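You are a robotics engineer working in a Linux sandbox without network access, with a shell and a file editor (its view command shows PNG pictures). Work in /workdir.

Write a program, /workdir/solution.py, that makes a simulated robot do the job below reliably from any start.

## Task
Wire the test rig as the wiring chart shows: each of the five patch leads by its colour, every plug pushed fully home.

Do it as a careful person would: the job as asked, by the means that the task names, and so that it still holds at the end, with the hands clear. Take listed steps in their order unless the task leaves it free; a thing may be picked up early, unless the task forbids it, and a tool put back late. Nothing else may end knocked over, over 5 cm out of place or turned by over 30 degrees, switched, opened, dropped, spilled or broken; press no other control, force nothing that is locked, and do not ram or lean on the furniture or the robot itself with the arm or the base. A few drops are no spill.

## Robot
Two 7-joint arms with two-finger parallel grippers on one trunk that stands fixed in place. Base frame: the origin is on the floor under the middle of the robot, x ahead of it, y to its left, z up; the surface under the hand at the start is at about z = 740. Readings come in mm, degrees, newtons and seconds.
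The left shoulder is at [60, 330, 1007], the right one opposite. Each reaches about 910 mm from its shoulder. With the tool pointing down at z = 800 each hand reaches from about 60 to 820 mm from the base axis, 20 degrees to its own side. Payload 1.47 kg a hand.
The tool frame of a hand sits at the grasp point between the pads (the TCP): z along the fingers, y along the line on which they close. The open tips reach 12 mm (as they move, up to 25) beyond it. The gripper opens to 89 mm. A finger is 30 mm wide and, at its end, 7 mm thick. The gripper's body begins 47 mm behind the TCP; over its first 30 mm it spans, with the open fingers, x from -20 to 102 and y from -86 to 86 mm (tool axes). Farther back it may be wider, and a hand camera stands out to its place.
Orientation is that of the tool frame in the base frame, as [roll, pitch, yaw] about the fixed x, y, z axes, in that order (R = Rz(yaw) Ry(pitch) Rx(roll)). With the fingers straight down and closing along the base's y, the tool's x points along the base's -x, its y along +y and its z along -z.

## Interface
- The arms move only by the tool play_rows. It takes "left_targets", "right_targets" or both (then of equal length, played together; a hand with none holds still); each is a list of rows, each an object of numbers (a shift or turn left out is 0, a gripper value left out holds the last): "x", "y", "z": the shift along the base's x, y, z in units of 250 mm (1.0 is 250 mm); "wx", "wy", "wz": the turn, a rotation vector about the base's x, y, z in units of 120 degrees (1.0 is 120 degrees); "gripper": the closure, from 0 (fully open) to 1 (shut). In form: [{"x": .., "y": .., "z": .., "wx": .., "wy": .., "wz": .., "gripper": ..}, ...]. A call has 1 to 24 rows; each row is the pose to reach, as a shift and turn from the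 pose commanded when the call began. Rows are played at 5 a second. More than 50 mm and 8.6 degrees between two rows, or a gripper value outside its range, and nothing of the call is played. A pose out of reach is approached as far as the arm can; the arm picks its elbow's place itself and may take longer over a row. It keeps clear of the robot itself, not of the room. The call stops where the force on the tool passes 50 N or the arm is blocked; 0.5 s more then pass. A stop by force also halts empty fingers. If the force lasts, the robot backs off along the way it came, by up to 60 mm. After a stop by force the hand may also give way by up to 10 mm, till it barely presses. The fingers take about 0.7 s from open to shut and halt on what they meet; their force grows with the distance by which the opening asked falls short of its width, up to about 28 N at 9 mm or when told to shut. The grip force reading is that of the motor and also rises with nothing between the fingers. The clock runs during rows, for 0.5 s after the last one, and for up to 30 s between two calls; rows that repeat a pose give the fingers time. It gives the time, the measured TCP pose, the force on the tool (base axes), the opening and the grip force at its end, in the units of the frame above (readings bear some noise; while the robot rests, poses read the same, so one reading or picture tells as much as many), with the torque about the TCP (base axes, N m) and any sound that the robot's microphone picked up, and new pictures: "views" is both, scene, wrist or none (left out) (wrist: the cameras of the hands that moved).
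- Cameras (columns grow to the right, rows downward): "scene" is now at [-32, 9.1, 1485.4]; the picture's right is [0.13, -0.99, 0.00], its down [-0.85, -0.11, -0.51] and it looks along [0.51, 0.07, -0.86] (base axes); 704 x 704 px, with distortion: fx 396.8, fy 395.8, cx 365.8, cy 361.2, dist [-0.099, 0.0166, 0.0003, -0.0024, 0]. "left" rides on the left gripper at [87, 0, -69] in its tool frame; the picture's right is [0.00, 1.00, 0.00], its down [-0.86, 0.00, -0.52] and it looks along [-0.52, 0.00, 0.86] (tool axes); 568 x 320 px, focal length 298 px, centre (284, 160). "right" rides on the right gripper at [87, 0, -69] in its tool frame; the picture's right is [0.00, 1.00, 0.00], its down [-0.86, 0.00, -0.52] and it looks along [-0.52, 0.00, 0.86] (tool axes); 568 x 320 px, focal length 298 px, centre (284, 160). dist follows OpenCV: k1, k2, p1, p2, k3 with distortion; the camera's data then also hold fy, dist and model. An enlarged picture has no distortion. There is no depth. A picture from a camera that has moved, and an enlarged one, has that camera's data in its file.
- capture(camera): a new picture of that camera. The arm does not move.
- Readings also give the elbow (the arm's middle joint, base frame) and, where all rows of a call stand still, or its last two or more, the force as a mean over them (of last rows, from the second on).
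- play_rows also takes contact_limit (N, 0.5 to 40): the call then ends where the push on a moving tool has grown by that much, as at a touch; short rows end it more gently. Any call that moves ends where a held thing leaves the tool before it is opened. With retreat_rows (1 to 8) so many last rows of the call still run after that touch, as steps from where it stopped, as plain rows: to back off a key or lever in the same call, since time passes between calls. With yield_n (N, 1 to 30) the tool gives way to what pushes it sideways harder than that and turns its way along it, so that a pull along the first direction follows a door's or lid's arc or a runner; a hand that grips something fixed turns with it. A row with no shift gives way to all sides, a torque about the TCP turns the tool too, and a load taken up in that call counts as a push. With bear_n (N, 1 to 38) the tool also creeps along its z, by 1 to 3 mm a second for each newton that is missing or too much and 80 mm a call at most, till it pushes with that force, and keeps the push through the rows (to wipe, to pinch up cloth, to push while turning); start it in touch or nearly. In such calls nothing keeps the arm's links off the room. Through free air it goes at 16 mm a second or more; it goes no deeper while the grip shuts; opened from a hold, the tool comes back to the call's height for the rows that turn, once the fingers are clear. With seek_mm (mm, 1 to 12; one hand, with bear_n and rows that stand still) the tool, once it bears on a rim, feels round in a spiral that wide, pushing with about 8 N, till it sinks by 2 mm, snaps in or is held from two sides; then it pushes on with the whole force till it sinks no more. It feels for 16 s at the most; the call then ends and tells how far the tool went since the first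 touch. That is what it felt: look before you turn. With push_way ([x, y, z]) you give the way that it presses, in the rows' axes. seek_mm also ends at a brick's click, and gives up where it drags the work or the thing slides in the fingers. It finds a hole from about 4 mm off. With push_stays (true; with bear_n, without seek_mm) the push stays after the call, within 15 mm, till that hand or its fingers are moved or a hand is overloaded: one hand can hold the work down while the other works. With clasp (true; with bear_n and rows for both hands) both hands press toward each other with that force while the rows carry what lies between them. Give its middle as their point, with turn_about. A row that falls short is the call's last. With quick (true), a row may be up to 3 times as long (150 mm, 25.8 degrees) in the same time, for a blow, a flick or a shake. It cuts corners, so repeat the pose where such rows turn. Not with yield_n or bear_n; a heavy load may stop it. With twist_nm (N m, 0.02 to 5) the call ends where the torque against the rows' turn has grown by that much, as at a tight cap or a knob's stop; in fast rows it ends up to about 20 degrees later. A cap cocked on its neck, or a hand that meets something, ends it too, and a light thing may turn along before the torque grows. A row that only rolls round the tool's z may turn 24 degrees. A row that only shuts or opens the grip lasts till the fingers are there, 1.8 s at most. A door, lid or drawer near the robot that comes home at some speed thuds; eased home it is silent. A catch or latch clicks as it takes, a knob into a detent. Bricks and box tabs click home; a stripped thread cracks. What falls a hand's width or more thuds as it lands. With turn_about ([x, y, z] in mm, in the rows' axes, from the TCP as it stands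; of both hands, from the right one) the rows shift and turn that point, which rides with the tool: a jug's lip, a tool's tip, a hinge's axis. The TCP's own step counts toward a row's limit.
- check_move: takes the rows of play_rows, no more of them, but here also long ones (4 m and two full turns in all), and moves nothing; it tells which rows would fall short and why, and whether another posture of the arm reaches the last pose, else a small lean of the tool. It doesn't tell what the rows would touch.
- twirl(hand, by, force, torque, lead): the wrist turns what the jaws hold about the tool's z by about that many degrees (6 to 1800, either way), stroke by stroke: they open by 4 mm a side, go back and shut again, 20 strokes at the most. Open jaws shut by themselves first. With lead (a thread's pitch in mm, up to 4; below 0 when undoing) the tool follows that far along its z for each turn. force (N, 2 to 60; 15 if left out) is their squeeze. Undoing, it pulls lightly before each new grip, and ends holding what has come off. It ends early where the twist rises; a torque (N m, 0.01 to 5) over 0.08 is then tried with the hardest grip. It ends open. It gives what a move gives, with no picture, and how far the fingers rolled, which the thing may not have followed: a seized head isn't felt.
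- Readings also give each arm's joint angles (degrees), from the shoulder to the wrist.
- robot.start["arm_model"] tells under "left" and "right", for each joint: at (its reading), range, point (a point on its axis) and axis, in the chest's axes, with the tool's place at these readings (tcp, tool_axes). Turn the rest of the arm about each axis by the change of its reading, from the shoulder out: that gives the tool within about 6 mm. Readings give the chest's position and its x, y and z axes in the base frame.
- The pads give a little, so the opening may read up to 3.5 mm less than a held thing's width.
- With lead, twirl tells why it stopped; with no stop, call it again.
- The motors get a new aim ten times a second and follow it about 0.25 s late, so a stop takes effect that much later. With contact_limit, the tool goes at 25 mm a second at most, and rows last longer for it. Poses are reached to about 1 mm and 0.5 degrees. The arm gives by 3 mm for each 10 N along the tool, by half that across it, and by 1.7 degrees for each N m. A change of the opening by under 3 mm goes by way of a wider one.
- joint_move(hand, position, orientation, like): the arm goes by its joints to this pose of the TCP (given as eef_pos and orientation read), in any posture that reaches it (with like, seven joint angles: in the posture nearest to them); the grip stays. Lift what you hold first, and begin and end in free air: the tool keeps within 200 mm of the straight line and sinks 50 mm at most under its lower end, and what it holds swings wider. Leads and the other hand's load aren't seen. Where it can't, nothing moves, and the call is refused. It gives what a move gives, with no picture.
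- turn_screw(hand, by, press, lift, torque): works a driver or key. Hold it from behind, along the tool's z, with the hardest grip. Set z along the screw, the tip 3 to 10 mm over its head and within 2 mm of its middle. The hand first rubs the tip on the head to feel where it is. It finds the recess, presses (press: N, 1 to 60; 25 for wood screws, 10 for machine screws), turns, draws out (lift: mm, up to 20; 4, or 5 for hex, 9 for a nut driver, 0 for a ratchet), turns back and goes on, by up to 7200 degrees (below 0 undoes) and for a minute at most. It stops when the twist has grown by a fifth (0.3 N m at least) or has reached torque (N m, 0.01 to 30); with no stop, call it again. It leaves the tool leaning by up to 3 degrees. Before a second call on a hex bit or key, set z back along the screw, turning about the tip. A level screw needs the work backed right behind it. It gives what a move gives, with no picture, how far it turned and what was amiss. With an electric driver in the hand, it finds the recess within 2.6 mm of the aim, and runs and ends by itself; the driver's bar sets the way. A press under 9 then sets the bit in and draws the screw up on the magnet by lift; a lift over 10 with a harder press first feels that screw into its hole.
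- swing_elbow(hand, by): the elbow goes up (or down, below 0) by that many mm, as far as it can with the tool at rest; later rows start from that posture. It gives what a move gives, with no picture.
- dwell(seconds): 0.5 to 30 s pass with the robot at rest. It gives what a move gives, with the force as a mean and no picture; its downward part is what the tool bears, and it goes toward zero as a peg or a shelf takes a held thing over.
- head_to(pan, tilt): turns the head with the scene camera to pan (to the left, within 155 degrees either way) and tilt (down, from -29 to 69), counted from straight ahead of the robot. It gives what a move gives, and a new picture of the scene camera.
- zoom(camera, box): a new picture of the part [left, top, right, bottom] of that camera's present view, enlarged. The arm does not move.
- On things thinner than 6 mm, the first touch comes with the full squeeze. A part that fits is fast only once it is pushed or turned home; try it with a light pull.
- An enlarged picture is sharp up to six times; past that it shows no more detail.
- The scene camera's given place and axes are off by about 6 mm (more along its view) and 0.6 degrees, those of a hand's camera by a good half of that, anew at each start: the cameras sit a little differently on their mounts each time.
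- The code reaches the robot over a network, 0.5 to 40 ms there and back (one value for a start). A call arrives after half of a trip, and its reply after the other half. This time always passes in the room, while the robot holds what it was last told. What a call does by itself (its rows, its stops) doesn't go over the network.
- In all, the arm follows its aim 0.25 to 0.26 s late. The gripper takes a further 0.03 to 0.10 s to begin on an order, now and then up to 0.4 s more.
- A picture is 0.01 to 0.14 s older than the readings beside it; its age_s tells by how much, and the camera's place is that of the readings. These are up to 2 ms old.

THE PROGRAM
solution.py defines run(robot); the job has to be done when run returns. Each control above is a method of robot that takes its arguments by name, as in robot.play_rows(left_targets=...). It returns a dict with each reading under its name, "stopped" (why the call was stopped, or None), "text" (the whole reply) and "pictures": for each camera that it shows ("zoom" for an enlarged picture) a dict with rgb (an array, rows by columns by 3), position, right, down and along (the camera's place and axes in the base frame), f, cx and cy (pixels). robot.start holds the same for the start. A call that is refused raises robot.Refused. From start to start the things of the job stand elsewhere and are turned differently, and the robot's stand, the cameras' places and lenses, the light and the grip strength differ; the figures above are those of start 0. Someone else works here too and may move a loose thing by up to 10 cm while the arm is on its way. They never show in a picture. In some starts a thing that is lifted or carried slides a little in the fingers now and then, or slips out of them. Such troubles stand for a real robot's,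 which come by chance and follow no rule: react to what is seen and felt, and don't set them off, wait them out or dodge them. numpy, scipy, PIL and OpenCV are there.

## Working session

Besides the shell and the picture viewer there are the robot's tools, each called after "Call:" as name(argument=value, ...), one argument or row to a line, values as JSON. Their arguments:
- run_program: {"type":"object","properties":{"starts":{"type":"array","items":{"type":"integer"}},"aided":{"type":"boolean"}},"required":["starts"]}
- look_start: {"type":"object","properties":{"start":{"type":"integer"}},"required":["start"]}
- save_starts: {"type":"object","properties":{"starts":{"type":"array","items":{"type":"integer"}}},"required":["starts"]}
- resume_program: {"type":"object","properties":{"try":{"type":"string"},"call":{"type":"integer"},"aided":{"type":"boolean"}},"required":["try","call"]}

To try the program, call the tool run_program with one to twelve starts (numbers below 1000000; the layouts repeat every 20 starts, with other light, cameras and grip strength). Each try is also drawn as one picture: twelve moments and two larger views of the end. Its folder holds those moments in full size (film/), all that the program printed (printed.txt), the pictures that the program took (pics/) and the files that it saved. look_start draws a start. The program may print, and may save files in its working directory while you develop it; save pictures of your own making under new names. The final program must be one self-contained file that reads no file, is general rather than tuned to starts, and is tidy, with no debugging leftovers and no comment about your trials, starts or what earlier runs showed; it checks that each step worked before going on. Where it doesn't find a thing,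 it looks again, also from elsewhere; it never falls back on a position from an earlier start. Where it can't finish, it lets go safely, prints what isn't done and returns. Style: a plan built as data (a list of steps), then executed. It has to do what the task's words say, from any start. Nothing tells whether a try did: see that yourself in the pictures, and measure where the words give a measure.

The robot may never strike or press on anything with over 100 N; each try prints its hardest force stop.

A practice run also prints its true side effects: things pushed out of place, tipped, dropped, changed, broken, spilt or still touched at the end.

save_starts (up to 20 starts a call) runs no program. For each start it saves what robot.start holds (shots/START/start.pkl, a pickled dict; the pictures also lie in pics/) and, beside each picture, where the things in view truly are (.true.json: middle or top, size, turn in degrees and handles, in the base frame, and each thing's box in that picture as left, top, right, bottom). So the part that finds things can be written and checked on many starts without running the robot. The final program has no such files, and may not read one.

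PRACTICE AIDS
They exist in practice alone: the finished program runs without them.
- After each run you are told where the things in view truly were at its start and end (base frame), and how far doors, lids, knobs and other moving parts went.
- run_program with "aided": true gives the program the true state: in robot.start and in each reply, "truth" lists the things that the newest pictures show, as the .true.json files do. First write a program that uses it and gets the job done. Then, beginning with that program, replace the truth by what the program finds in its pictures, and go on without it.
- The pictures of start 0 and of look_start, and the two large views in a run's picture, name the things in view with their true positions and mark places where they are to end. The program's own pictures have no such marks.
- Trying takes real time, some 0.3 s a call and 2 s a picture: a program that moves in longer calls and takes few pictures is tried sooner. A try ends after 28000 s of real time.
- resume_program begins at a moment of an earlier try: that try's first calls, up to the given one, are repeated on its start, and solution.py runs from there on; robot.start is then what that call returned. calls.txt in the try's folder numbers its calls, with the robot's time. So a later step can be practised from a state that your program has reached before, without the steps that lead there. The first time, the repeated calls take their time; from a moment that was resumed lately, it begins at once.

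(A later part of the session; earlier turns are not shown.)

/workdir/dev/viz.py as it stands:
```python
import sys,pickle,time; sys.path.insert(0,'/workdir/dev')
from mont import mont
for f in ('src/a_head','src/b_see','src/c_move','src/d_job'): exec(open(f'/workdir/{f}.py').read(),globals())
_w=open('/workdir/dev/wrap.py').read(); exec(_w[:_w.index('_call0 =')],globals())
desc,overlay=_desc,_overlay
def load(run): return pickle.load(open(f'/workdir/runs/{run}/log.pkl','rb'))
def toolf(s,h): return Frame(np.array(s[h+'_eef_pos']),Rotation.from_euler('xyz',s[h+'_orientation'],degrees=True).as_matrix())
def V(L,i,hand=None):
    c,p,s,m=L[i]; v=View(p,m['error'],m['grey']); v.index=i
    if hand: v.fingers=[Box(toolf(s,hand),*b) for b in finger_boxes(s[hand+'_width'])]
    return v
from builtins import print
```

```bash
cd /workdir; cat src/d_job.py
```

```text
# ---------------------------------------------------------------- the job

class Job:
    """What is known of the bench, and the steps of the plan."""

    def __init__(self, robot):
        self.body = Body(robot)
        self.eyes = Eyes(self.body)
        self.rig = self.chart = None
        self.sightings, self.overview = [], []
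        self.wiring = {}        # socket: the colour it is to get
        self.seated = {}        # socket: the colour that is in it
        self.entered = set()    # the sockets into which a pin has gone
        self.hints = {}         # colour: where a loose plug of it was laid
        self.missed = []        # the poses at which taking a plug has failed
        self.grips = {}         # hand: the plug that it holds, in the tool frame

    # ------------------------------------------------------------ getting about

    def socket(self, name):
        return outward(self.rig, SOCKETS[name])

    def chart_box(self):
        board = attached(self.chart, Frame(np.zeros(3), turn([0, CHART_LEAN, 0])))
        return Box(board, (-8, -CHART_HALF_WIDTH - 8, -20), (60, CHART_HALF_WIDTH + 8, CHART_HEIGHT + 8))

    def solids(self):
        """The table, the chart and the rig."""
        return ([Box(self.rig, (-2000, -2000, -2000), (2000, 2000, 0)), self.chart_box()]
                + [Box(self.rig, *corners) for corners in RIG_BOXES])

    def obstacles(self, plug_at):
        """What a hand has to keep off while it works on the plug at a point."""
        points = [point for point in map(self.socket, self.seated) if np.linalg.norm((point - plug_at)[:2]) > 5]
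        return self.solids() + [Box(Frame(point, self.rig.axes), (-9, -9, 0), (9, 9, 48)) for point in points]

    def route(self, hand, pose):
        """Poses that lead to a pose: straight if it is near, else up, across over everything, and down."""
        start = self.body.pose(hand)
        tops = [at_height(end, TRAVEL_Z) for end in (start, pose) if end[2] < TRAVEL_Z - 10]
        return [pose] if np.abs(pose - start).max() < 25 else [*tops, pose]

    def travel(self, hand, pose, opening=None):
        self.body.move(hand, *self.route(hand, pose), opening=opening)

    def stand_by_pose(self, hand):
        """Beside the rig, out of the head's view, with the hand's camera on the sockets."""
        return np.array([*outward(self.rig, [-60, 370 * SIDE[hand], 170]), 0, -50 * SIDE[hand], 0])

    def stands_by(self, hand):
        return self.rig and np.abs(self.body.pose(hand) - self.stand_by_pose(hand)).max() < 8

    def stand_by(self, hand):
        if not self.stands_by(hand):
            if self.body.wound_up(hand):
                self.park(hand)
            self.travel(hand, self.stand_by_pose(hand))

    def clear_hands(self):
        for hand in SIDE:
            self.stand_by(hand)

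    def park(self, hand):
        """Go high up at the robot's side, and bring the arm into an easy posture."""
        pose = np.array([330, 450 * SIDE[hand], 1060, 0, 0, 0])
        with suppress(Trouble):
            self.travel(hand, pose)
        self.body.unwind(hand, pose)

    def hand_for(self, *places):
        """The hand on the side of some places, once the other one is out of its way."""
        hand = "left" if inward(self.rig, places)[:, 1].sum() > 0 else "right"
        self.stand_by(other_hand(hand))
        if self.body.wound_up(hand):
            self.park(hand)
        return hand

    # ------------------------------------------------------------ the rig and the chart

    def learn_grey(self, camera, views):
        samples = [view.colours(pixels[view.shows(pixels, 2)])[0] for view in views
                   for pixels in [view.pixels(outward(self.rig, GREY_SPOTS))] if view.shows(pixels, 2).any()]
        self.eyes.greys[camera] = self.eyes.greys[camera] * np.median(np.concatenate(samples), axis=0)

    def sight_rig(self, camera, point, span):
        view = self.eyes.look(camera, point, span)
        rig, _ = match_rig(view, self.rig, (15, 15, 3))
        numbers, pixels = sight_rings(view, rig)
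        self.sightings.append((camera, view, numbers, pixels))
        return view, len(numbers)

    def adjust(self):
        self.rig, errors = adjust(self.rig, self.sightings)
        self.eyes.errors.update(errors)

    def find_rig(self):
        for y in (0, 300, -300):
            ahead = standing(440, y, TABLE_Z, 0)
            self.eyes.turn_head(ahead.at)
            rig, fit = match_rig(self.eyes.look("scene", ahead.at + 55 * UP, 800), ahead, (150, 220, 30))
            if fit > 0.35:
                self.rig, self.sightings = rig, []
                self.eyes.turn_head(rig.at)
                view, count = self.sight_rig("scene", rig.at + 55 * UP, 440)
                if count >= 6:
                    self.adjust()
                    return self.learn_grey("scene", [view])
        raise Trouble("the rig is not in sight")

    def read_chart(self):
        chart = attached(self.rig, standing(190, 0, 0, 0))
        for span, reach in ((800, (100, 250, 21)), (480, (15, 15, 3))):
            view = self.eyes.look("scene", outward(chart, 188 * CHART_UP), span)
            chart, fit = match_chart(view, chart, reach)
        leads = read_wiring(view, chart)
        if fit < 0.3 or any(len(sockets) != 2 for sockets in leads.values()):
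            raise Trouble("the chart cannot be read")
        self.chart = chart
        self.wiring = {socket: colour for colour, sockets in leads.items() for socket in sockets}

    def calibrate(self, hand):
        """Measure how a hand's camera sits, from views of the sockets."""
        side, views, count = SIDE[hand], [], 0
        for place, distance, angles in CALIBRATION_VIEWS:
            point = outward(self.rig, np.multiply(place, [1, side, 1]))
            self.body.move(hand, self.eyes.aim(hand, point, distance, *np.multiply(angles, [side, side, 1])))
            view, seen = self.sight_rig(hand, point, 0.7 * distance)
            views.append(view)
            count += seen
        self.stand_by(hand)
        if count < 15:
            raise Trouble(f"the {hand} camera sees too few sockets")
        self.adjust()
        self.sight_rig(hand, self.rig.at + 60 * UP, 200)
        self.adjust()
        self.learn_grey(hand, views)

    def follow_rig(self):
        """Take the rig's new place if it has been moved."""
        view = self.eyes.look("scene", self.rig.at + 55 * UP, 620)
        (near, near_fit), (far, far_fit) = (match_rig(view, self.rig, reach) for reach in ((0, 0, 0), (110, 110, 15)))
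        rig, fit = (far, far_fit) if far_fit > near_fit + 0.1 else (near, near_fit)
        if fit > 0.25 and np.abs(outward(rig, SOCKET_POINTS) - outward(self.rig, SOCKET_POINTS)).max() > 3.5:
            self.rig = rig

    # ------------------------------------------------------------ finding plugs

    def look_round(self):
        self.clear_hands()
        self.follow_rig()
        self.overview = [self.eyes.look("scene", outward(self.rig, [-30, 290 * side, 0]), 680) for side in (1, -1)]

    def likely_places(self, colour):
        """Where the head's pictures show something like a loose plug, the likeliest first."""
        doubtful = ([Box(self.rig, *corners) for corners in RIG_BOXES]
                    + [Box(tool_frame(self.stand_by_pose(hand)), *HAND_BOUNDS) for hand in SIDE])
        found = []
        for view, (rank, shade) in product(self.overview, enumerate(SHADES[colour])):
            for score, pixel, _ in plug_spots(view, shade, view.scale(self.rig.at)):
                eye, way = view.ray(pixel)
                place = eye + way * (TABLE_Z + 12 - eye[2]) / way[2]
                x, y, _ = inward(self.rig, place)
                if -250 < x < 200 and abs(y) < 600 and crossings(self.chart_box(), eye, place) > 1:
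                    doubt = any(crossings(box, eye, place) < 1 for box in doubtful)
                    found.append((score - 0.5 * doubt - 0.1 * rank, place))
        places = []
        for _, place in sorted(found, key=lambda f: -f[0]):
            if all(np.linalg.norm(place - other) > 70 for other in places):
                places.append(place)
        return places

    def places(self, colour):
        yield from [self.hints.pop(colour)] if colour in self.hints else self.likely_places(colour)[:1]
        self.look_round()
        yield from self.likely_places(colour)[:4]
        for x, y in product((-150, 30), (0, 300, -300)):
            yield outward(self.rig, [x, y, 12])

    def two_views(self, hand, place, back, lean, span):
        """A place as a hand sees it from two sides, or no views if it is out of reach."""
        poses = [np.array([place[0] - back, place[1] + y * SIDE[hand], TRAVEL_Z, 0, 0, lean]) for y in (80, -50)]
        views = []
        for pose in poses if self.body.can_reach(hand, poses) else []:
            self.travel(hand, pose, 89)
            views.append(self.eyes.look(hand, place, span))
            views[-1].fingers = self.fingers(hand)
        return views

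    def loose(self, plug):
        """Whether a plug is neither one that stands in a socket nor just a socket's ring."""
        gaps = np.linalg.norm(outward(self.rig, SOCKET_POINTS) + 8 * UP - plug.at, axis=1)
        return abs(plug.axes[2, 2]) < 0.6 or gaps.min() > 18

    def find_plugs(self, colour, socket):
        """Search till a loose plug of a colour is seen clearly.  Gives the hand that saw the best
        one, and the plugs there, the most freely lying first."""
        best = (0, "left", [])
        for place in self.places(colour):
            hand = self.hand_for(place, self.socket(socket))
            views = self.two_views(hand, place, 55, 10, 240)
            for shade in SHADES[colour] if views else []:
                finds = [find for find in stereo_plugs(views, shade, place, self.solids()) if self.loose(find[1])]
                if finds and finds[0][0] > best[0]:
                    plugs = [plug for share, plug in finds if share > finds[0][0] - 0.15]
                    best = finds[0][0], hand, sorted(plugs, key=lambda plug: clutter(views, plug))
                if best[0] > 0.7:
                    return best[1:]
        return best[1:]

    def check_socket(self, views, socket):
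        """Note whether the views show a socket's plug home.  Gives the plug if it stands there."""
        point, colour = self.socket(socket), self.wiring[socket]
        plug = standing_plug(views, colour, point, RING_COLOURS.get(socket.split()[-1]))
        self.seated.pop(socket, None)
        if plug and plug.at[2] - FRONT - point[2] < 1.7:
            self.seated[socket] = colour
        return plug

    def examine(self, socket):
        """Look closely at a socket.  Gives the hand that looked, and the plug if it stands there."""
        point = self.socket(socket)
        hand = self.hand_for(point)
        views = self.two_views(hand, point + 20 * UP, 110, -5, 90)
        return hand, views and self.check_socket(views, socket)

    def inspect(self):
        """Look whether the plugs are still home: from afar, then closely where there is a doubt."""
        self.clear_hands()
        self.follow_rig()
        views = [self.eyes.look(camera, outward(self.rig, [-15, y * side, 80]), span)
                 for hand, side in SIDE.items() for camera, y, span in (("scene", 100, 230), (hand, 70, 170))]
        for socket in list(self.seated):
            self.check_socket(views, socket)
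            if socket not in self.seated:
                self.examine(socket)
        self.clear_hands()

    # ------------------------------------------------------------ taking a plug

    def grasps(self, hand, plug, slants):
        """Ways to take a plug as (cost, grip, pose), the best first."""
        level = along(plug.at, plug.axes[:, 2])
        roll = heading(within(level, plug))
        ways = []
        for slant, depth, spin in product(slants, (8, 6, 4), range(-180, 180, 10)):
            grip = grip_frame(slant, depth)
            pose = tool_pose(hand, carrier(nudged(level, [0, 0, 0, 0, 0, spin]), grip))
            if abs(pose[4]) < 40 and -45 < pose[5] < 68:
                skew = abs((spin - roll + 45) % 90 - 45)
                cost = (abs(slant - slants[0]) / 8 + (8 - depth) / 4 + abs(pose[4]) / 15 + (skew / 12) ** 2
                        + abs(pose[3]) / 60)
                ways.append((cost, grip, pose))
        return sorted(ways, key=lambda way: way[0])

    def free_grasp(self, hand, plug, slants, opening):
        """The best (grip, pose) for a plug that is free and in reach, or None."""
        lowest = min(pin_tip(plug)[2] - 1, plug.at[2] - np.abs(plug.axes[2]) @ BODY)
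        ground = Box(standing(*plug.at[:2], min(lowest, plug.at[2] - 6.5), 0), (-60, -60, -20), (60, 60, 0))
        obstacles = self.obstacles(plug.at) + [ground]
        free = (way for way in self.grasps(hand, plug, slants)
                if all(np.abs(way[2] - missed).max() > 10 for missed in self.missed)
                and not collides([drawn_back(way[2], d) for d in (0, 25, STAND_OFF)], opening, obstacles))
        for _, grip, pose in islice(free, 4):
            if self.body.can_reach(hand, [*self.route(hand, drawn_back(pose, STAND_OFF)), pose]):
                return grip, pose
        return None

    def take(self, hand, plugs, colour, slants):
        """Take the first of some plugs that a hand can get at.  Tells whether there was one."""
        for plug in plugs:
            opening = 22 if abs(plug.axes[2, 2]) < 0.15 else 30
            way = self.free_grasp(hand, plug, slants, opening)
            if way:
                try:
                    self.stand_by(other_hand(hand))
                    self.travel(hand, drawn_back(way[1], STAND_OFF), opening)
                    plug = self.sight_plug(hand, plug, colour)
                    way = self.free_grasp(hand, plug, slants, opening) or way
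                    self.close_on(hand, plug, *way)
                except Trouble:
                    self.missed.append(way[1])
                    raise
                return True
        return False

    def fingers(self, hand):
        return [Box(self.body.frame(hand), *box) for box in finger_boxes(self.body.width(hand))]

    def sight_plug(self, hand, plug, colour):
        view = self.eyes.look(hand, plug.at, 90)
        view.fingers = self.fingers(hand)
        for shade in SHADES[colour]:
            fitted, shares = fit_plug([view], plug, shade, slack=(1.5, 1.5, 1.5, 4, 4, 8))
            if shares[0] > 0.35:
                return fitted
        raise Trouble(f"the {colour} plug is no longer in its place")

    def close_on(self, hand, plug, grip, pose):
        """Come down on a plug in the plane of the pads, and grip it."""
        across = tool_frame(pose).axes[:, 1]
        lift = 8 * unit(UP - across[2] * across)
        near = shifted(pose, lift)
        self.body.move(hand, drawn_back(near, 25), near, step=15)
        self.body.settle(hand, grip.at, outward(tool_frame(near), grip.at), 1.0)
        goal = shifted(self.body.pose(hand), -lift)
        if self.body.move(hand, goal, step=2, touch=3) and self.body.pose(hand)[2] > goal[2] + 3:
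            self.body.move(hand, goal, step=2, touch=5)
        self.body.grip(hand, 0)
        if not self.body.holds(hand):
            raise Trouble("the fingers missed the plug")
        self.grips[hand] = Frame(within(self.body.frame(hand), plug).at * [1, 0, 1], grip.axes)

    def let_go(self, hand):
        self.body.grip(hand, 24)
        self.body.move(hand, drawn_back(self.body.pose(hand), 60), step=15)

    def put_down(self, hand):
        """Lay the held plug on the free table before the rig."""
        start = self.body.pose(hand)
        y = np.clip(inward(self.rig, start[:3])[1], -60, 60)
        over = np.array([*outward(self.rig, [-190, y, 170]), 0, 0, 10])
        self.body.move(hand, at_height(start, max(start[2] + 40, over[2])), over, shifted(over, -90 * UP), step=15)
        self.body.move(hand, shifted(over, -145 * UP), step=4, touch=4)
        self.let_go(hand)

    def lay_other_end(self, hand, colour, socket):
        """Lift the lead till its other plug hangs free, and lower that onto the table before the rig."""
        start = self.body.pose(hand)
        y = SOCKETS[socket][1] - 110 * np.sign(SOCKETS[socket][1])
        lean = self.upright(hand, self.rig.at, 0, 0)[5] + 30
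        for x in (-235, -215, -190):
            over = np.array([*outward(self.rig, [x, y + 40 * SIDE[hand], 350]), -30 * SIDE[hand], 0, lean])
            top, low = np.array([start[0] - 70, start[1], over[2], 0, 0, lean]), shifted(over, -105 * UP)
            if self.body.can_reach(hand, [top, over, low]):
                break
        self.body.move(hand, shifted(start, 20 * UP), *eased(shifted(start, 20 * UP), top, 21))
        self.body.move(hand, *eased(top, over, 15))
        self.body.move(hand, *eased(over, low, 16))
        self.hints[colour] = outward(self.rig, [-160, y, 20])

    # ------------------------------------------------------------ plugging in

    def upright(self, hand, point, yaw, height):
        """The pose that holds the plug pin down with its front face at a height over a point."""
        plug = Frame(point + (FRONT + height) * UP, turn(UP * yaw) @ DOWN)
        return tool_pose(hand, carrier(plug, self.grips[hand]))

    def way_in(self, hand, socket):
        """A free yaw for a socket, and the poses that carry the held plug to the hover over it."""
        point, start = self.socket(socket), self.body.pose(hand)
        obstacles, ways = self.obstacles(point), []
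        for (back, rise), yaw in product(((70, 10), (10, 70)), (0, 15, -15, 30, -30, 45, -45, 65, 90)):
            yaw = heading(self.rig) + SIDE[hand] * yaw
            home, hover = (self.upright(hand, point, yaw, height) for height in (0, HOVER))
            gate = shifted(hover, turn(UP * yaw) @ [-back, 0, rise])
            lift = [shifted(start, 30 * UP), np.array([*start[:2], gate[2], yaw, 0, 0])] if start[2] < gate[2] else []
            hanging = [shifted(pose, -20 * UP) for pose in np.linspace([start, *lift][-1], gate, 6)]
            if not collides([*hanging, gate, (hover + gate) / 2, hover, home, drawn_back(home, 30)], 24, obstacles):
                ways.append((cramp(hand, [*lift[1:], gate, hover, home]), yaw, [*lift, gate, hover], home))
        for _, yaw, poses, home in sorted(ways, key=lambda way: way[0]):
            if self.body.can_reach(hand, [*poses, home]):
                return yaw, poses
        raise Trouble(f"the hand has no room at {socket}")

    def sight_grip(self, hand, colour, socket):
        """Measure how the plug lies in the fingers, from both hands and against the socket's ring."""
        point = self.socket(socket)
        views = [self.eyes.look(camera, point + 38 * UP, 100) for camera in (hand, other_hand(hand))]
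        for view in views:
            view.fingers = self.fingers(hand)
            ring = ring_centre(view, point, 4)
            if ring is not None:
                view.camera = view.camera._replace(at=view.camera.at + point - ring)
        tool = self.body.frame(hand)
        prior = attached(tool, self.grips[hand])
        plug, shares = held_plug(views, colour, prior, self.body.width(hand))
        if shares.min() < 0.3:
            raise Trouble(f"the {colour} plug cannot be made out in the fingers")
        pin = plug.axes[:, 2]
        sideways = unit(np.cross(tool.axes[:, 1], pin))
        plug = Frame(plug.at, np.stack([sideways, np.cross(pin, sideways), pin], 1))
        self.grips[hand] = within(tool, follow_pin(views[1], plug))

    def enter(self, hand, colour, socket):
        """Carry the held plug to a socket and bring its pin into the hole."""
        point = self.socket(socket)
        yaw, poses = self.way_in(hand, socket)
        self.body.move(hand, *poses, step=20)
        for aim in AIMS:
            self.sight_grip(hand, colour, socket)
            half_in = self.upright(hand, point, yaw, PIN / 2)
            if half_in[5] > -8 or collides([half_in], 14, self.obstacles(point)):
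                raise Trouble(f"the {colour} plug has slid too far in the fingers")
            target, tip = point + [*aim, 0], pin_tip(self.grips[hand])
            self.body.move(hand, self.upright(hand, target, yaw, PIN + 4), step=10)
            self.body.settle(hand, tip, target + 4 * UP, 0.7)
            self.body.move(hand, shifted(self.body.pose(hand), -13 * UP), step=1.5, touch=6)
            if outward(self.body.frame(hand), tip)[2] < point[2] - 3:
                self.entered.add(socket)
                return
            self.body.move(hand, self.upright(hand, point, yaw, HOVER), step=10)
        raise Trouble(f"the {colour} plug does not enter {socket}")

    def take_higher(self, hand, rise):
        """Take a new hold on a standing plug.  The first move also lets off the arm's push."""
        pose = shifted(self.body.pose(hand), rise * UP)
        self.body.grip(hand, 24)
        self.body.move(hand, shifted(pose, 10 * UP))
        self.body.move(hand, pose)
        self.body.grip(hand, 0)

    def push_home(self, hand, colour, socket):
        """Push till the plug has snapped in and sinks no more, with the fingers still clear of the panel."""
        self.body.sounds = ""
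        for force in (20, 20, 22, 22, 25, 22):
            sunk = self.body.press(hand, force)
            clearance = outward(self.body.frame(hand), PAD_CORNER * [-1, 1, 1])[2] - self.socket(socket)[2]
            if not self.body.holds(hand):
                break
            if "snap" not in self.body.sounds or clearance < 0.8:
                self.take_higher(hand, np.clip(6 - clearance, 0, 6))
            elif sunk < 0.5:
                self.seated[socket] = colour
                break
        self.let_go(hand)
        if socket not in self.seated:
            raise Trouble(f"the {colour} plug was not felt to go home in {socket}")

    def lay_again(self, colour, socket):
        """Draw a lead's plug out of its socket, to bring the other end within reach."""
        hand, plug = self.examine(socket)
        if plug and self.take(hand, [plug], colour, LEANING_SLANTS):
            self.seated.pop(socket, None)
            self.body.move(hand, shifted(self.body.pose(hand), 25 * UP), step=4)
            self.lay_other_end(hand, colour, socket)
            self.enter(hand, colour, socket)
            self.push_home(hand, colour, socket)

    def fetch(self, colour, socket):
        """Take a loose plug so that it can be put in, and give the hand that holds it."""
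        hand, plugs = self.find_plugs(colour, socket)
        for slants, hand in product((LEANING_SLANTS, UPRIGHT_SLANTS), (hand, other_hand(hand))):
            if self.take(hand, plugs, colour, slants):
                if slants == LEANING_SLANTS:
                    return hand
                raise Trouble(f"the {colour} plug has to be laid down afresh")
        for other in [name for name in self.seated if self.seated[name] == colour]:
            self.lay_again(colour, other)
        raise Trouble(f"no loose {colour} plug was within reach")

    def connect(self, colour, socket):
        if socket in self.entered:
            hand, plug = self.examine(socket)
            if plug and socket not in self.seated:
                if not self.take(hand, [plug], colour, LEANING_SLANTS):
                    raise Trouble(f"the {colour} plug stands high in {socket}, out of the fingers' reach")
                self.push_home(hand, colour, socket)
        if socket not in self.seated:
            hand = self.fetch(colour, socket)
            if colour not in self.seated.values():
                self.lay_other_end(hand, colour, socket)
            self.enter(hand, colour, socket)
            self.push_home(hand, colour, socket)

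    def recover(self):
        """After a trouble: put down what is held, and take the hands out of the way."""
        self.overview = []
        for hand in SIDE:
            with suppress(Trouble):
                if self.body.holds(hand):
                    self.put_down(hand)
            with suppress(Trouble):
                if not self.stands_by(hand):
                    with suppress(Trouble):
                        self.let_go(hand)
                    self.park(hand)

    def wiring_plan(self):
        """The leads from the back of the rig to its front, each from its outer socket inward."""
        def order(socket):
            lead = [SOCKETS[name][0] for name, colour in self.wiring.items() if colour == self.wiring[socket]]
            return -sum(lead), self.wiring[socket], -abs(SOCKETS[socket][1])
        return [("connect", self.wiring[socket], socket) for socket in sorted(self.wiring, key=order)
                if socket not in self.seated]


PREPARATION = [("park", "left"), ("park", "right"), ("find_rig",), ("read_chart",), ("calibrate", "left"),
               ("calibrate", "right"), ("look_round",)]
ATTEMPTS, ROUNDS = 7, 3


def attempt(job, name, *arguments):
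    """Carry out a step, again if need be.  Tells whether it worked."""
    for _ in range(ATTEMPTS):
        try:
            getattr(job, name)(*arguments)
            return True
        except (Trouble, ValueError, cv2.error) as trouble:
            print(f"{name} {' '.join(arguments)}: {trouble}")
            job.recover()
    return False


def run(robot):
    job = Job(robot)
    if not all(attempt(job, *step) for step in PREPARATION):
        print("Not done: no lead is connected.")
        return
    for _ in range(ROUNDS):
        plan = job.wiring_plan()
        if plan:
            for step in plan + [("inspect",)]:
                attempt(job, *step)
    missing = [f"{colour} to {socket}" for _, colour, socket in job.wiring_plan()]
    print(f"Not done: {', '.join(missing)}." if missing else "All five leads are connected.")
```

```bash
cd /workdir; cat src/c_move.py; cat dev/wrap.py
```

```text
# ---------------------------------------------------------------- the hands

def other_hand(hand):
    return "right" if hand == "left" else "left"


def tool_frame(pose):
    return Frame(np.array(pose[:3], float), Rotation.from_euler("ZXY", pose[3:], degrees=True).as_matrix() @ DOWN)


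def tool_pose(hand, frame):
    """A tool frame as a pose whose yaw lies on the side to which that wrist turns freely."""
    yaw, roll, lean = Rotation.from_matrix(frame.axes @ DOWN).as_euler("ZXY", degrees=True)
    return np.array([*frame.at, SIDE[hand] * ((SIDE[hand] * yaw + 70) % 360 - 70), roll, lean])


def shifted(pose, by):
    return pose + np.append(by, np.zeros(3))


def drawn_back(pose, distance):
    """A pose moved back along the fingers."""
    return shifted(pose, -distance * tool_frame(pose).axes[:, 2])


def at_height(pose, z):
    return np.array([*pose[:2], z, *pose[3:]])


def eased(start, end, count):
    """Poses from one to another, with a gentle start and end."""
    return [start + (end - start) * (1 - np.cos(np.pi * k / count)) / 2 for k in range(1, count + 1)]


def grip_frame(slant, depth):
    """A plug in the tool frame.  It lies at a slant to the pads' end, which stays behind the body's
    front face and reaches past the plug's axis by depth."""
    axes = turn([0, 90 - slant, 0])
    ahead = 3.5 - FRONT - 2 * PAD_CORNER[0] * np.cos(np.radians(slant))
    return Frame(PAD_CORNER + axes @ [depth, 0, ahead], axes)


def finger_boxes(width):
    boxes = []
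    for box in FINGER_BOXES:
        corners = np.array(box, float) + [0, width / 2, 0]
        boxes += [np.sort(corners * [1, sign, 1], axis=0) for sign in (1, -1)]
    return boxes


@lru_cache(maxsize=None)
def gripper_points(width):
    grids = [np.meshgrid(*(np.linspace(a, b, int((b - a) / 11) + 2) for a, b in zip(*box)))
             for box in finger_boxes(width) + HAND_BOXES]
    return np.concatenate([np.reshape(grid, (3, -1)).T for grid in grids])


def collides(poses, width, obstacles):
    return inside(obstacles, np.concatenate([outward(tool_frame(pose), gripper_points(width)) for pose in poses]))


def cramp(hand, poses):
    """By how much the wrist comes too near to its shoulder on the way through poses."""
    wrists = [drawn_back(pose, WRIST_BEHIND)[:3] for a, b in zip(poses, poses[1:]) for pose in np.linspace(a, b, 5)]
    return max(0, WRIST_ROOM - np.linalg.norm(wrists - LEFT_SHOULDER * [1, SIDE[hand], 1], axis=1).min())


class Body:
    """The robot's arms and head, with its latest readings."""

    def __init__(self, robot):
        self.robot, self.state = robot, robot.start
        self.sounds, self.at_rest = "", True

    def call(self, control, **arguments):
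        try:
            reply = getattr(self.robot, control)(**arguments)
        except self.robot.Refused as reason:
            raise Trouble(f"{control} was refused: {reason}")
        self.sounds += "".join(line for line in reply["text"].splitlines() if line.startswith("heard"))
        if "left_eef_pos" in reply:
            self.state, self.at_rest = reply, False
        return reply

    def rest(self):
        """Let the last move die away."""
        if not self.at_rest:
            self.call("dwell", seconds=0.5)
            self.at_rest = True

    def frame(self, hand):
        axes = Rotation.from_euler("xyz", self.state[f"{hand}_orientation"], degrees=True).as_matrix()
        return Frame(np.array(self.state[f"{hand}_eef_pos"], float), axes)

    def pose(self, hand):
        return tool_pose(hand, self.frame(hand))

    def width(self, hand):
        return self.state[f"{hand}_width"]

    def wound_up(self, hand):
        strays = np.abs(np.subtract(self.state[f"{hand}_joint angles"], EASY_POSTURE))
        return np.any(strays[[0, 2, 4]] > (50, 55, 100))

    def holds(self, hand):
        return 6 < self.width(hand) < 20 and self.state[f"{hand}_finger_force"] > 12

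    def rows(self, hand, poses, step, sweep):
        """Rows through poses from where the hand is, each with the number of the pose it leads to."""
        start, last, rows = self.frame(hand), self.pose(hand), []
        for number, pose in enumerate(poses):
            way = pose - last
            count = max(1, int(np.ceil(max(np.linalg.norm(way[:3]) / step, np.abs(way[3:]).sum() / sweep))))
            for k in range(1, count + 1):
                frame = tool_frame(last + way * k / count)
                spin = Rotation.from_matrix(frame.axes @ start.axes.T).as_rotvec(degrees=True)
                values = np.append((frame.at - start.at) / 250, spin / 120).tolist()
                rows.append((number, dict(zip(("x", "y", "z", "wx", "wy", "wz"), values))))
            last = pose
        return rows

    def can_reach(self, hand, poses):
        rows = [row for _, row in self.rows(hand, poses, 300, 50)]
        try:
            return "every row is in reach" in self.robot.check_move(**{f"{hand}_targets": rows})["text"]
        except self.robot.Refused:
            return False

    def move(self, hand, *poses, step=45.0, opening=None, touch=None):
        """Go through poses.  With touch (N), stop at a contact and tell whether there was one."""
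        options = {"contact_limit": touch} if touch else {}
        grip = {} if opening is None else {"gripper": 1 - opening / 89}
        held = self.holds(hand) and opening is None
        for _ in range(6):
            rows = self.rows(hand, poses, step, 8.0)
            self.call("play_rows", **{f"{hand}_targets": [{**row, **grip} for _, row in rows[:24]]}, **options)
            if held and not self.holds(hand):
                raise Trouble("the plug left the fingers")
            if self.state["stopped"] or len(rows) <= 24:
                break
            poses = poses[rows[24][0]:]
        if self.state["stopped"] and touch:
            return True
        if self.state["stopped"] or np.linalg.norm(self.frame(hand).at - poses[-1][:3]) > 15:
            raise Trouble(f"the {hand} hand did not arrive: {self.state['stopped']}")
        return False

    def settle(self, hand, local, target, tolerance):
        """Work off what a move left of the way, till a point of the tool is at a target."""
        for _ in range(4):
            miss = target - outward(self.frame(hand), local)
            if np.linalg.norm(miss * [1, 1, 0.4]) < tolerance:
                return
            if np.linalg.norm(miss) > 10:
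                raise Trouble(f"the {hand} hand strays from its way")
            self.move(hand, shifted(self.pose(hand), 0.7 * miss))

    def unwind(self, hand, pose):
        """Go through free air to a pose, in a posture far from the joints' ends."""
        frame = tool_frame(pose)
        self.call("joint_move", hand=hand, position=frame.at.tolist(), like=EASY_POSTURE,
                  orientation=Rotation.from_matrix(frame.axes).as_euler("xyz", degrees=True).tolist())

    def grip(self, hand, opening):
        self.call("play_rows", **{f"{hand}_targets": [{"gripper": 1 - opening / 89}] * 2})

    def press(self, hand, force):
        """Push down, letting off the side load of the last push.  Gives the mm that the tool sank."""
        x, y, _ = np.multiply(self.state[f"{hand}_contact_force"], ARM_GIVE / 250).tolist()
        height = self.frame(hand).at[2]
        self.call("play_rows", **{f"{hand}_targets": [{"x": x, "y": y}] * 8}, bear_n=force, push_way=[0, 0, -1])
        return height - self.frame(hand).at[2]


class Eyes:
    """The three cameras, with what is known of their mounts and their colour casts."""

    def __init__(self, body):
        self.body, self.pictures = body, dict(body.state["pictures"])
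        self.mounts = {hand: within(body.frame(hand), camera_frame(self.pictures[hand])) for hand in SIDE}
        self.errors = {camera: np.zeros(6) for camera in self.pictures}
        self.greys = {camera: np.full(3, 150.0) for camera in self.pictures}

    def turn_head(self, point):
        x, y, z = point - self.pictures["scene"]["position"]
        pan, tilt = np.degrees([np.arctan2(y, x), np.arctan2(-z, np.hypot(x, y))])
        self.pictures["scene"] = self.body.call("head_to", pan=float(pan), tilt=float(min(tilt, 68)))["pictures"]["scene"]

    def aim(self, hand, point, distance, yaw, roll, lean):
        """The pose at which a hand's camera faces a point from a distance."""
        camera = attached(tool_frame([0, 0, 0, yaw, roll, lean]), self.mounts[hand])
        return np.array([*(point - outward(camera, distance * UP)), yaw, roll, lean])

    def look(self, camera, point, span):
        """A view enlarged round a point so that its height spans that many mm there."""
        self.body.rest()
        whole = self.pictures[camera]
        frame = camera_frame(whole) if camera == "scene" else attached(self.body.frame(camera), self.mounts[camera])
        size = np.array(whole["rgb"].shape[1::-1])
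        x, y, z = inward(nudged(frame, self.errors[camera]), point)
        half = size / 2 * np.clip(span * whole["f"] / z / size[1], 1 / 6, 0.98)
        middle = np.clip(np.array([whole["cx"], whole["cy"]]) + whole["f"] * np.array([x, y]) / z, half, size - half)
        box = np.round(np.append(middle - half, middle + half)).astype(int).tolist()
        picture = self.body.call("zoom", camera=camera, box=box)["pictures"]["zoom"]
        return View(picture, self.errors[camera], self.greys[camera])



# ================================================================ development logging
import pickle as _pickle, time as _time, traceback as _tb
_D = dict(job=None, log=[], n=0, truth=[], ims=[], cpu=0)
import builtins as _b
_LINES = []
def print(*a):
    line = ' '.join(str(x) for x in a); _LINES.append(line)
    if not line.startswith(' ') and ' == ' not in line: _b.print(line)
def _desc(p):
    e = p.axes[:, 2]; q = along(p.at, e)
    return (f"c{outward(p,[0,0,3]).round(1).tolist()} psi {np.degrees(np.arctan2(-e[1],-e[0])):.0f} tilt {90-np.degrees(np.arcsin(-e[2])):.1f} "
            f"roll {(heading(within(q,p))+45)%90-45:.0f}")
def _true(colour, at=None):
    T = [t for t in _D['truth'] if t['name'] == colour.split()[-1] + ' banana plug']
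    if at is not None and T: T = [min(T, key=lambda t: np.linalg.norm(np.array(t['centre']) - at))]
    return [(t['centre'], t.get('yaw'), t.get('tilt')) for t in T]
def _overlay(view, plug, colour, text='', size=260, mm=36):
    c = view.pixels(outward(plug, [0, 0, 3])); k = size / 2 / (mm * view.scale(plug.at))
    M = np.array([[k, 0, size / 2 - k * c[0]], [0, k, size / 2 - k * c[1]]])
    im = cv2.warpAffine(np.clip(view.image * 150, 0, 255).astype(np.uint8), M, (size, size), flags=cv2.INTER_CUBIC)
    P, n, f, w = find_edges(view, plug, colour, 1.5)
    for a, ww, ff in zip(view.pixels(P), w, f):
        q = M @ np.append(a, 1); cv2.circle(im, (int(q[0] * 16), int(q[1] * 16)), 14, (0, 255, 255) if ww > .5 and abs(ff) < .6 else (255, 0, 255), -1, cv2.LINE_AA, 4)
    q = M @ np.append(view.pixels(pin_tip(plug)), 1); cv2.circle(im, (int(q[0] * 16), int(q[1] * 16)), 30, (255, 255, 0), 1, cv2.LINE_AA, 4)
    cv2.putText(im, text, (3, 13), 0, .42, (255, 255, 255), 1, cv2.LINE_AA)
    return im
_call0 = Body.call
def _call(self, control, **kw):
    r = _D['reply'] = _call0(self, control, **kw); _D['n'] += 1
    if r.get('truth'): 
        names = {t['name'] for t in r['truth']}
        _D['truth'] = r['truth'] + [t for t in _D['truth'] if t['name'] not in names]
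    if control in ('play_rows', 'joint_move'):
        h = kw.get('hand') or ('left' if 'left_targets' in kw else 'right')
        extra = [l for l in r['text'].split('\n') if not l.startswith(('left_', 'right_', 'chest', 'head', 'clock', 'left j', 'right j', 'stops so'))]
        if VERBOSE or extra:
            print(f"    {r['clock']:.1f} {h[0]} n{len(kw.get(h+'_targets',[]))}", self.pose(h).round(1).tolist(), 'F', r.get(h+'_mean force', r[h+'_contact_force']), 'w', self.width(h), r[h + '_finger_force'],
                  'q', np.round(r[h + '_joint angles']).astype(int).tolist(), 'el', round(r[h + '_elbow'][2]), ' | '.join(extra).replace('the force on the tool changed by as much as was asked','touch').split('; the commanded')[0][:170])
    return r
Body.call = _call
_reach0 = Body.can_reach
def _reach(self, hand, poses):
    ok = _reach0(self, hand, poses)
    if not ok: print('   cannot reach', hand, poses[-1].round(0).tolist())
    return ok
Body.can_reach = _reach
_look0 = Eyes.look
def _look(self, camera, point, span):
    v = _look0(self, camera, point, span); s = self.body.state
    v.index = len(_D['log'])
    _D['log'].append((camera, _D['reply']['pictures']['zoom'], {k: x for k, x in s.items() if k != 'pictures'},
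                      dict(error=self.errors[camera], grey=self.greys[camera], point=point, step=_D.get('step'), grips={k: tuple(g) for k, g in _D['job'].grips.items()}, rig=_D['job'].rig and tuple(_D['job'].rig), truth=_D['truth'], seated=dict(_D['job'].seated))))
    return v
Eyes.look = _look
_stereo0 = stereo_plugs
def stereo_plugs(views, colour, near, solids):
    R = _stereo0(views, colour, near, solids)
    print(f'  stereo #{views[0].index}', colour, near.round(0).tolist(), 'true', _true(colour))
    for _, p in R:
        sh = [round(outline_share(v, p, colour), 2) for v in views]
        print('     found', _desc(p), sh, 'clutter', round(float(clutter(views, p)), 3))
        _D['ims'] += [_overlay(v, p, colour, f'#{v.index} stereo {s}') for v, s in zip(views, sh)]
    return R
_fit0 = fit_plug
def fit_plug(views, plug, colour, *a, **k):
    r = _fit0(views, plug, colour, *a, **k); _D['fit'] = (views, colour, r); return r
def _wrap(name, after=None):
    f0 = getattr(Job, name)
    def f(self, *a, **k):
        _D['job'] = self
        if name in ('connect', 'calibrate', 'find_rig', 'read_chart', 'inspect', 'recover', 'look_round', 'park', 'examine', 'lay_again', 'put_down'):
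            if name in ('connect', 'calibrate', 'inspect'): _D['step'] = (name, *a)
            if name in ('connect', 'inspect'): _snapshot(self, (name, *a))
            print(f"{self.body.state.get('clock')} call {_D['n']} == {name} {a} cpu {_time.process_time():.0f}")
        try: r = f0(self, *a, **k)
        finally:
            if after: after(self, *a)
        return r
    setattr(Job, name, f)
def _a_rig(s, *a):
    if s.rig: print('  rig', s.rig.at.round(1), round(heading(s.rig), 2), {k: e.round(2).tolist() for k, e in s.eyes.errors.items()}, [(c, len(n)) for c, _, n, _ in s.sightings], {k: g.round().tolist() for k, g in s.eyes.greys.items()})
def _a_chart(s, *a):
    if s.chart: print('  chart', s.chart.at.round(0), round(heading(s.chart), 1), s.wiring)
def _a_plug(s, hand, plug, colour):
    views, _, (p, sh) = _D['fit']; _D['colour'] = colour
    print(f'  refit #{views[0].index}', _desc(p), sh.round(2), 'true', _true(colour, p.at))
    _D['ims'] += [_overlay(v, p, colour, f'#{v.index} pre {x:.2f}') for v, x in zip(views, sh)]
def _a_close(s, hand, plug, grip, pose):
    _snapshot(s, ('closed', hand, _D['colour']))
    print('  closed', hand, 'pose', pose.round(0).tolist(), 'nominal', grip.at.round(1), 'held', hand in s.grips and s.grips[hand].at.round(1), 'w', s.body.width(hand), 'true', _true(_D['colour'], plug.at))
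_stand0 = standing_plug
def standing_plug(views, colour, socket, ring):
    p = _stand0(views, colour, socket, ring)
    print(f'  standing #{views[0].index}', colour, p and ((p.at - socket - FRONT * UP).round(1).tolist(), [round(outline_share(v, p, colour), 2) for v in views]))
    _D['ims'] += [_overlay(v, p or Frame(socket + FRONT * UP, DOWN), colour, f'#{v.index} stand {bool(p)}') for v in views]
    return p
_settle0 = Body.settle
def _settle(self, hand, local, target, tol):
    n = _D['n']; _settle0(self, hand, local, target, tol); _D['tip'] = (hand, local, target)
    if tol < 1: print('   settled', _D['n'] - n, (outward(self.frame(hand), local) - target).round(1))
Body.settle = _settle
_move0 = Body.move
def _move(self, hand, *p, **k):
    r = _move0(self, hand, *p, **k)
    if k.get('touch') == 6: print('   probe', r, (outward(self.frame(hand), _D['tip'][1]) - _D['tip'][2] + 4 * UP).round(1))
    return r
Body.move = _move
def _a_grip(s, hand, colour, socket):
    views = _D['fit'][0]; g = s.grips[hand]; p = attached(s.body.frame(hand), g); sh = [outline_share(v, p, colour) for v in views]
    print(f'  grip #{views[0].index}', _desc(p), np.round(sh, 2), 'true', _true(colour, p.at), 'held', g.at.round(1), 'slant', round(np.degrees(np.arctan2(g.axes[2, 2], g.axes[0, 2])), 1),
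          'anchors', [(v.camera.at - nudged(v.given, s.eyes.errors[c]).at).round(1).tolist() for v, c in zip(views, (hand, other_hand(hand)))])
    _D['ims'] += [_overlay(v, p, colour, f'#{v.index} grip {x:.2f}') for v, x in zip(views, sh)]
def _a_connect(s, colour, socket): print('  after', socket, s.socket(socket).round(1), _true(colour))
_way0 = Job.way_in
def _way(self, hand, socket):
    yaw, poses = _way0(self, hand, socket)
    print('  way in', hand, 'yaw', round(SIDE[hand] * (yaw - heading(self.rig))), 'gate rise', round(poses[-2][2] - poses[-1][2]), 'cramp', round(cramp(hand, poses)))
    return yaw, poses
Job.way_in = _way
_press0 = Body.press
def _press(self, hand, force):
    sunk = _press0(self, hand, force); z = outward(self.frame(hand), PAD_CORNER * [-1, 1, 1])[2] - min(map(_D['job'].socket, SOCKETS), key=lambda p: np.linalg.norm((p - outward(self.frame(hand), [0, 0, 25]))[:2]))[2]
    print('   pressed', force, 'clearance', round(z, 1), 'snap' in self.sounds, 'sunk', round(sunk, 2), 'F', self.state[hand + '_contact_force'], 'T', self.state[hand + '_torque'])
    return sunk
Body.press = _press
for _n, _a in dict(find_rig=_a_rig, calibrate=_a_rig, read_chart=_a_chart, sight_plug=_a_plug, close_on=_a_close, follow_rig=lambda s: print('  rig now', s.rig.at.round(1), round(heading(s.rig), 2)), park=None, examine=None, lay_again=None, put_down=None, sight_grip=_a_grip, connect=_a_connect, recover=None, look_round=None, inspect=None).items():
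    if hasattr(Job, _n): _wrap(_n, _a)
def _snapshot(job, label):
    e = job.eyes
    pics = {k: {**{a: b for a, b in p.items() if a != 'rgb'}, 'shape': p['rgb'].shape} for k, p in e.pictures.items()}
    _D.setdefault('states', []).append(dict(label=label, clock=job.body.state.get('clock'), state=_pickle.dumps(dict(
        pics=pics, mounts={k: tuple(m) for k, m in e.mounts.items()}, errors=e.errors, greys=e.greys, rig=tuple(job.rig), chart=tuple(job.chart), wiring=job.wiring,
        seated=job.seated, entered=job.entered, hints=job.hints, grips={k: tuple(m) for k, m in job.grips.items()}, body={k: v for k, v in job.body.state.items() if k not in ('pictures', 'truth')}))))
def _restore(robot, blob):
    s = _pickle.loads(blob); start = robot.start
    pics = {k: {**p, 'rgb': np.zeros(p['shape'], np.uint8)} for k, p in s['pics'].items()}
    robot.start = {**s['body'], **start, 'pictures': pics}
    job = _D['job'] = Job(robot); e = job.eyes
    e.mounts = {k: Frame(*m) for k, m in s['mounts'].items()}; e.errors, e.greys = s['errors'], s['greys']
    job.rig, job.chart = Frame(*s['rig']), Frame(*s['chart']); job.grips = {k: Frame(*m) for k, m in s['grips'].items()}
    job.wiring, job.seated, job.entered, job.hints = s['wiring'], s['seated'], s['entered'], s['hints']
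    return job
_recover0 = Job.recover
def _recover(self):
    _D['troubles'] = _D.get('troubles', 0) + 1
    if _D['troubles'] > globals().get('MAX_TROUBLES', 25): raise RuntimeError('too many troubles')
    _recover0(self)
Job.recover = _recover
_run0 = run
def run(robot):
    try: (globals().get('experiment') or _run0)(robot)
    except Exception: print(_tb.format_exc())
    _pickle.dump(_D['log'], open('log.pkl', 'wb')); _pickle.dump(_D.get('states'), open('states.pkl', 'wb'))
    ims = _D['ims']
    for k in range(0, len(ims), 28):
        part = ims[k:k + 28] + [0 * ims[0]] * (-len(ims[k:k + 28]) % 7)
        cv2.imwrite(f'fits{k // 28}.png', np.vstack([np.hstack(part[i:i + 7]) for i in range(0, len(part), 7)])[:, :, ::-1])
    print('calls', _D['n'], 'pictures', len(_D['log']), 'cpu', round(_time.process_time()))
    open('dev.txt', 'w').write('\n'.join(_LINES) + '\n')
```

```bash
cd /workdir; cat dev/t36.py; cat dev/odd.sh; ls runs | tail -20; python3 dev/t36.py 024 "SUPPLY +" 0
```

```text
# the hover pictures round the socket, for one socket over many runs
from viz import *
import glob,re
ims=[]
for path in sorted(glob.glob('/workdir/runs/0*/log.pkl')):
    run=path.split('/')[-2]
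    if run[:3] not in sys.argv[1].split(','): continue
    L=load(run); yaw=None
    for line in open(f'/workdir/runs/{run}/dev.txt'):
        k=re.search(r'way in \w+ yaw (\S+)',line)
        if k: yaw=k[1]; continue
        k=re.match(r'\s+grip #(\d+)',line)
        if not k or yaw is None: continue
        i=int(k[1]); st=L[i][3]['step']
        if st[2]==sys.argv[2]:
            im=cv2.resize(L[i+int(sys.argv[3])][1]['rgb'],None,fx=.5,fy=.5,interpolation=cv2.INTER_AREA)
            cv2.putText(im,f'{run[-3:]} {i} yaw {yaw}',(3,14),0,.5,(255,0,255),2); ims.append(im)
        yaw=None
mont(ims,5,'v/a.png')
#!/bin/bash
# the unusual lines of some runs
for d in /workdir/runs/$1*; do echo "--- $(basename $d)"; python3 - $d/dev.txt <<'P'
import sys,re
step=''
for l in open(sys.argv[1]):
    l=l.rstrip()
    m=re.search(r"== connect \((.*?)\)",l)
    if m: step=m[1].replace("'",'')
    odd=(not l.startswith(' ') and ' == ' not in l and not l.startswith('calls')) or re.search(r'== (put_down|lay_again|examine)|cannot reach|out of reach|blocked|force|pop|thud|left the',l)
    m=re.search(r'probe True \[\s*(\S+)\s+(\S+)\s+(\S+?)\s*\]',l)
    if m and float(m[3])>-3: odd=True
    m=re.search(r'way in.*rise (\d+) cramp (\d+)',l)
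    if m and (int(m[1])>10 or int(m[2])>10): odd=True
    m=re.search(r'grip #.*? tilt (\S+) roll \S+ \[(\S+)\s+(\S+?)\s*\]',l)
    if m and (float(m[1])>10 or min(float(m[2]),float(m[3]))<0.6): odd=True
    if '== look_round' in l and step: odd=True
    m=re.search(r"pressed (\d+) clearance (\S+) (\S+)",l)
    if m and (float(m[2])<0.9 or m[3]!="True"): odd=True
    if odd: print(f'[{step}]',l.strip().split(' anchors')[0][:170])
P
done
023_start126
023_start128
023_start130
023_start139
024_start126
024_start140
024_start148
024_start149
024_start151
024_start152
024_start153
024_start155
024_start156
024_start158
024_start161
024_start167
025_start104
025_start110
025_start156
025_start161
```

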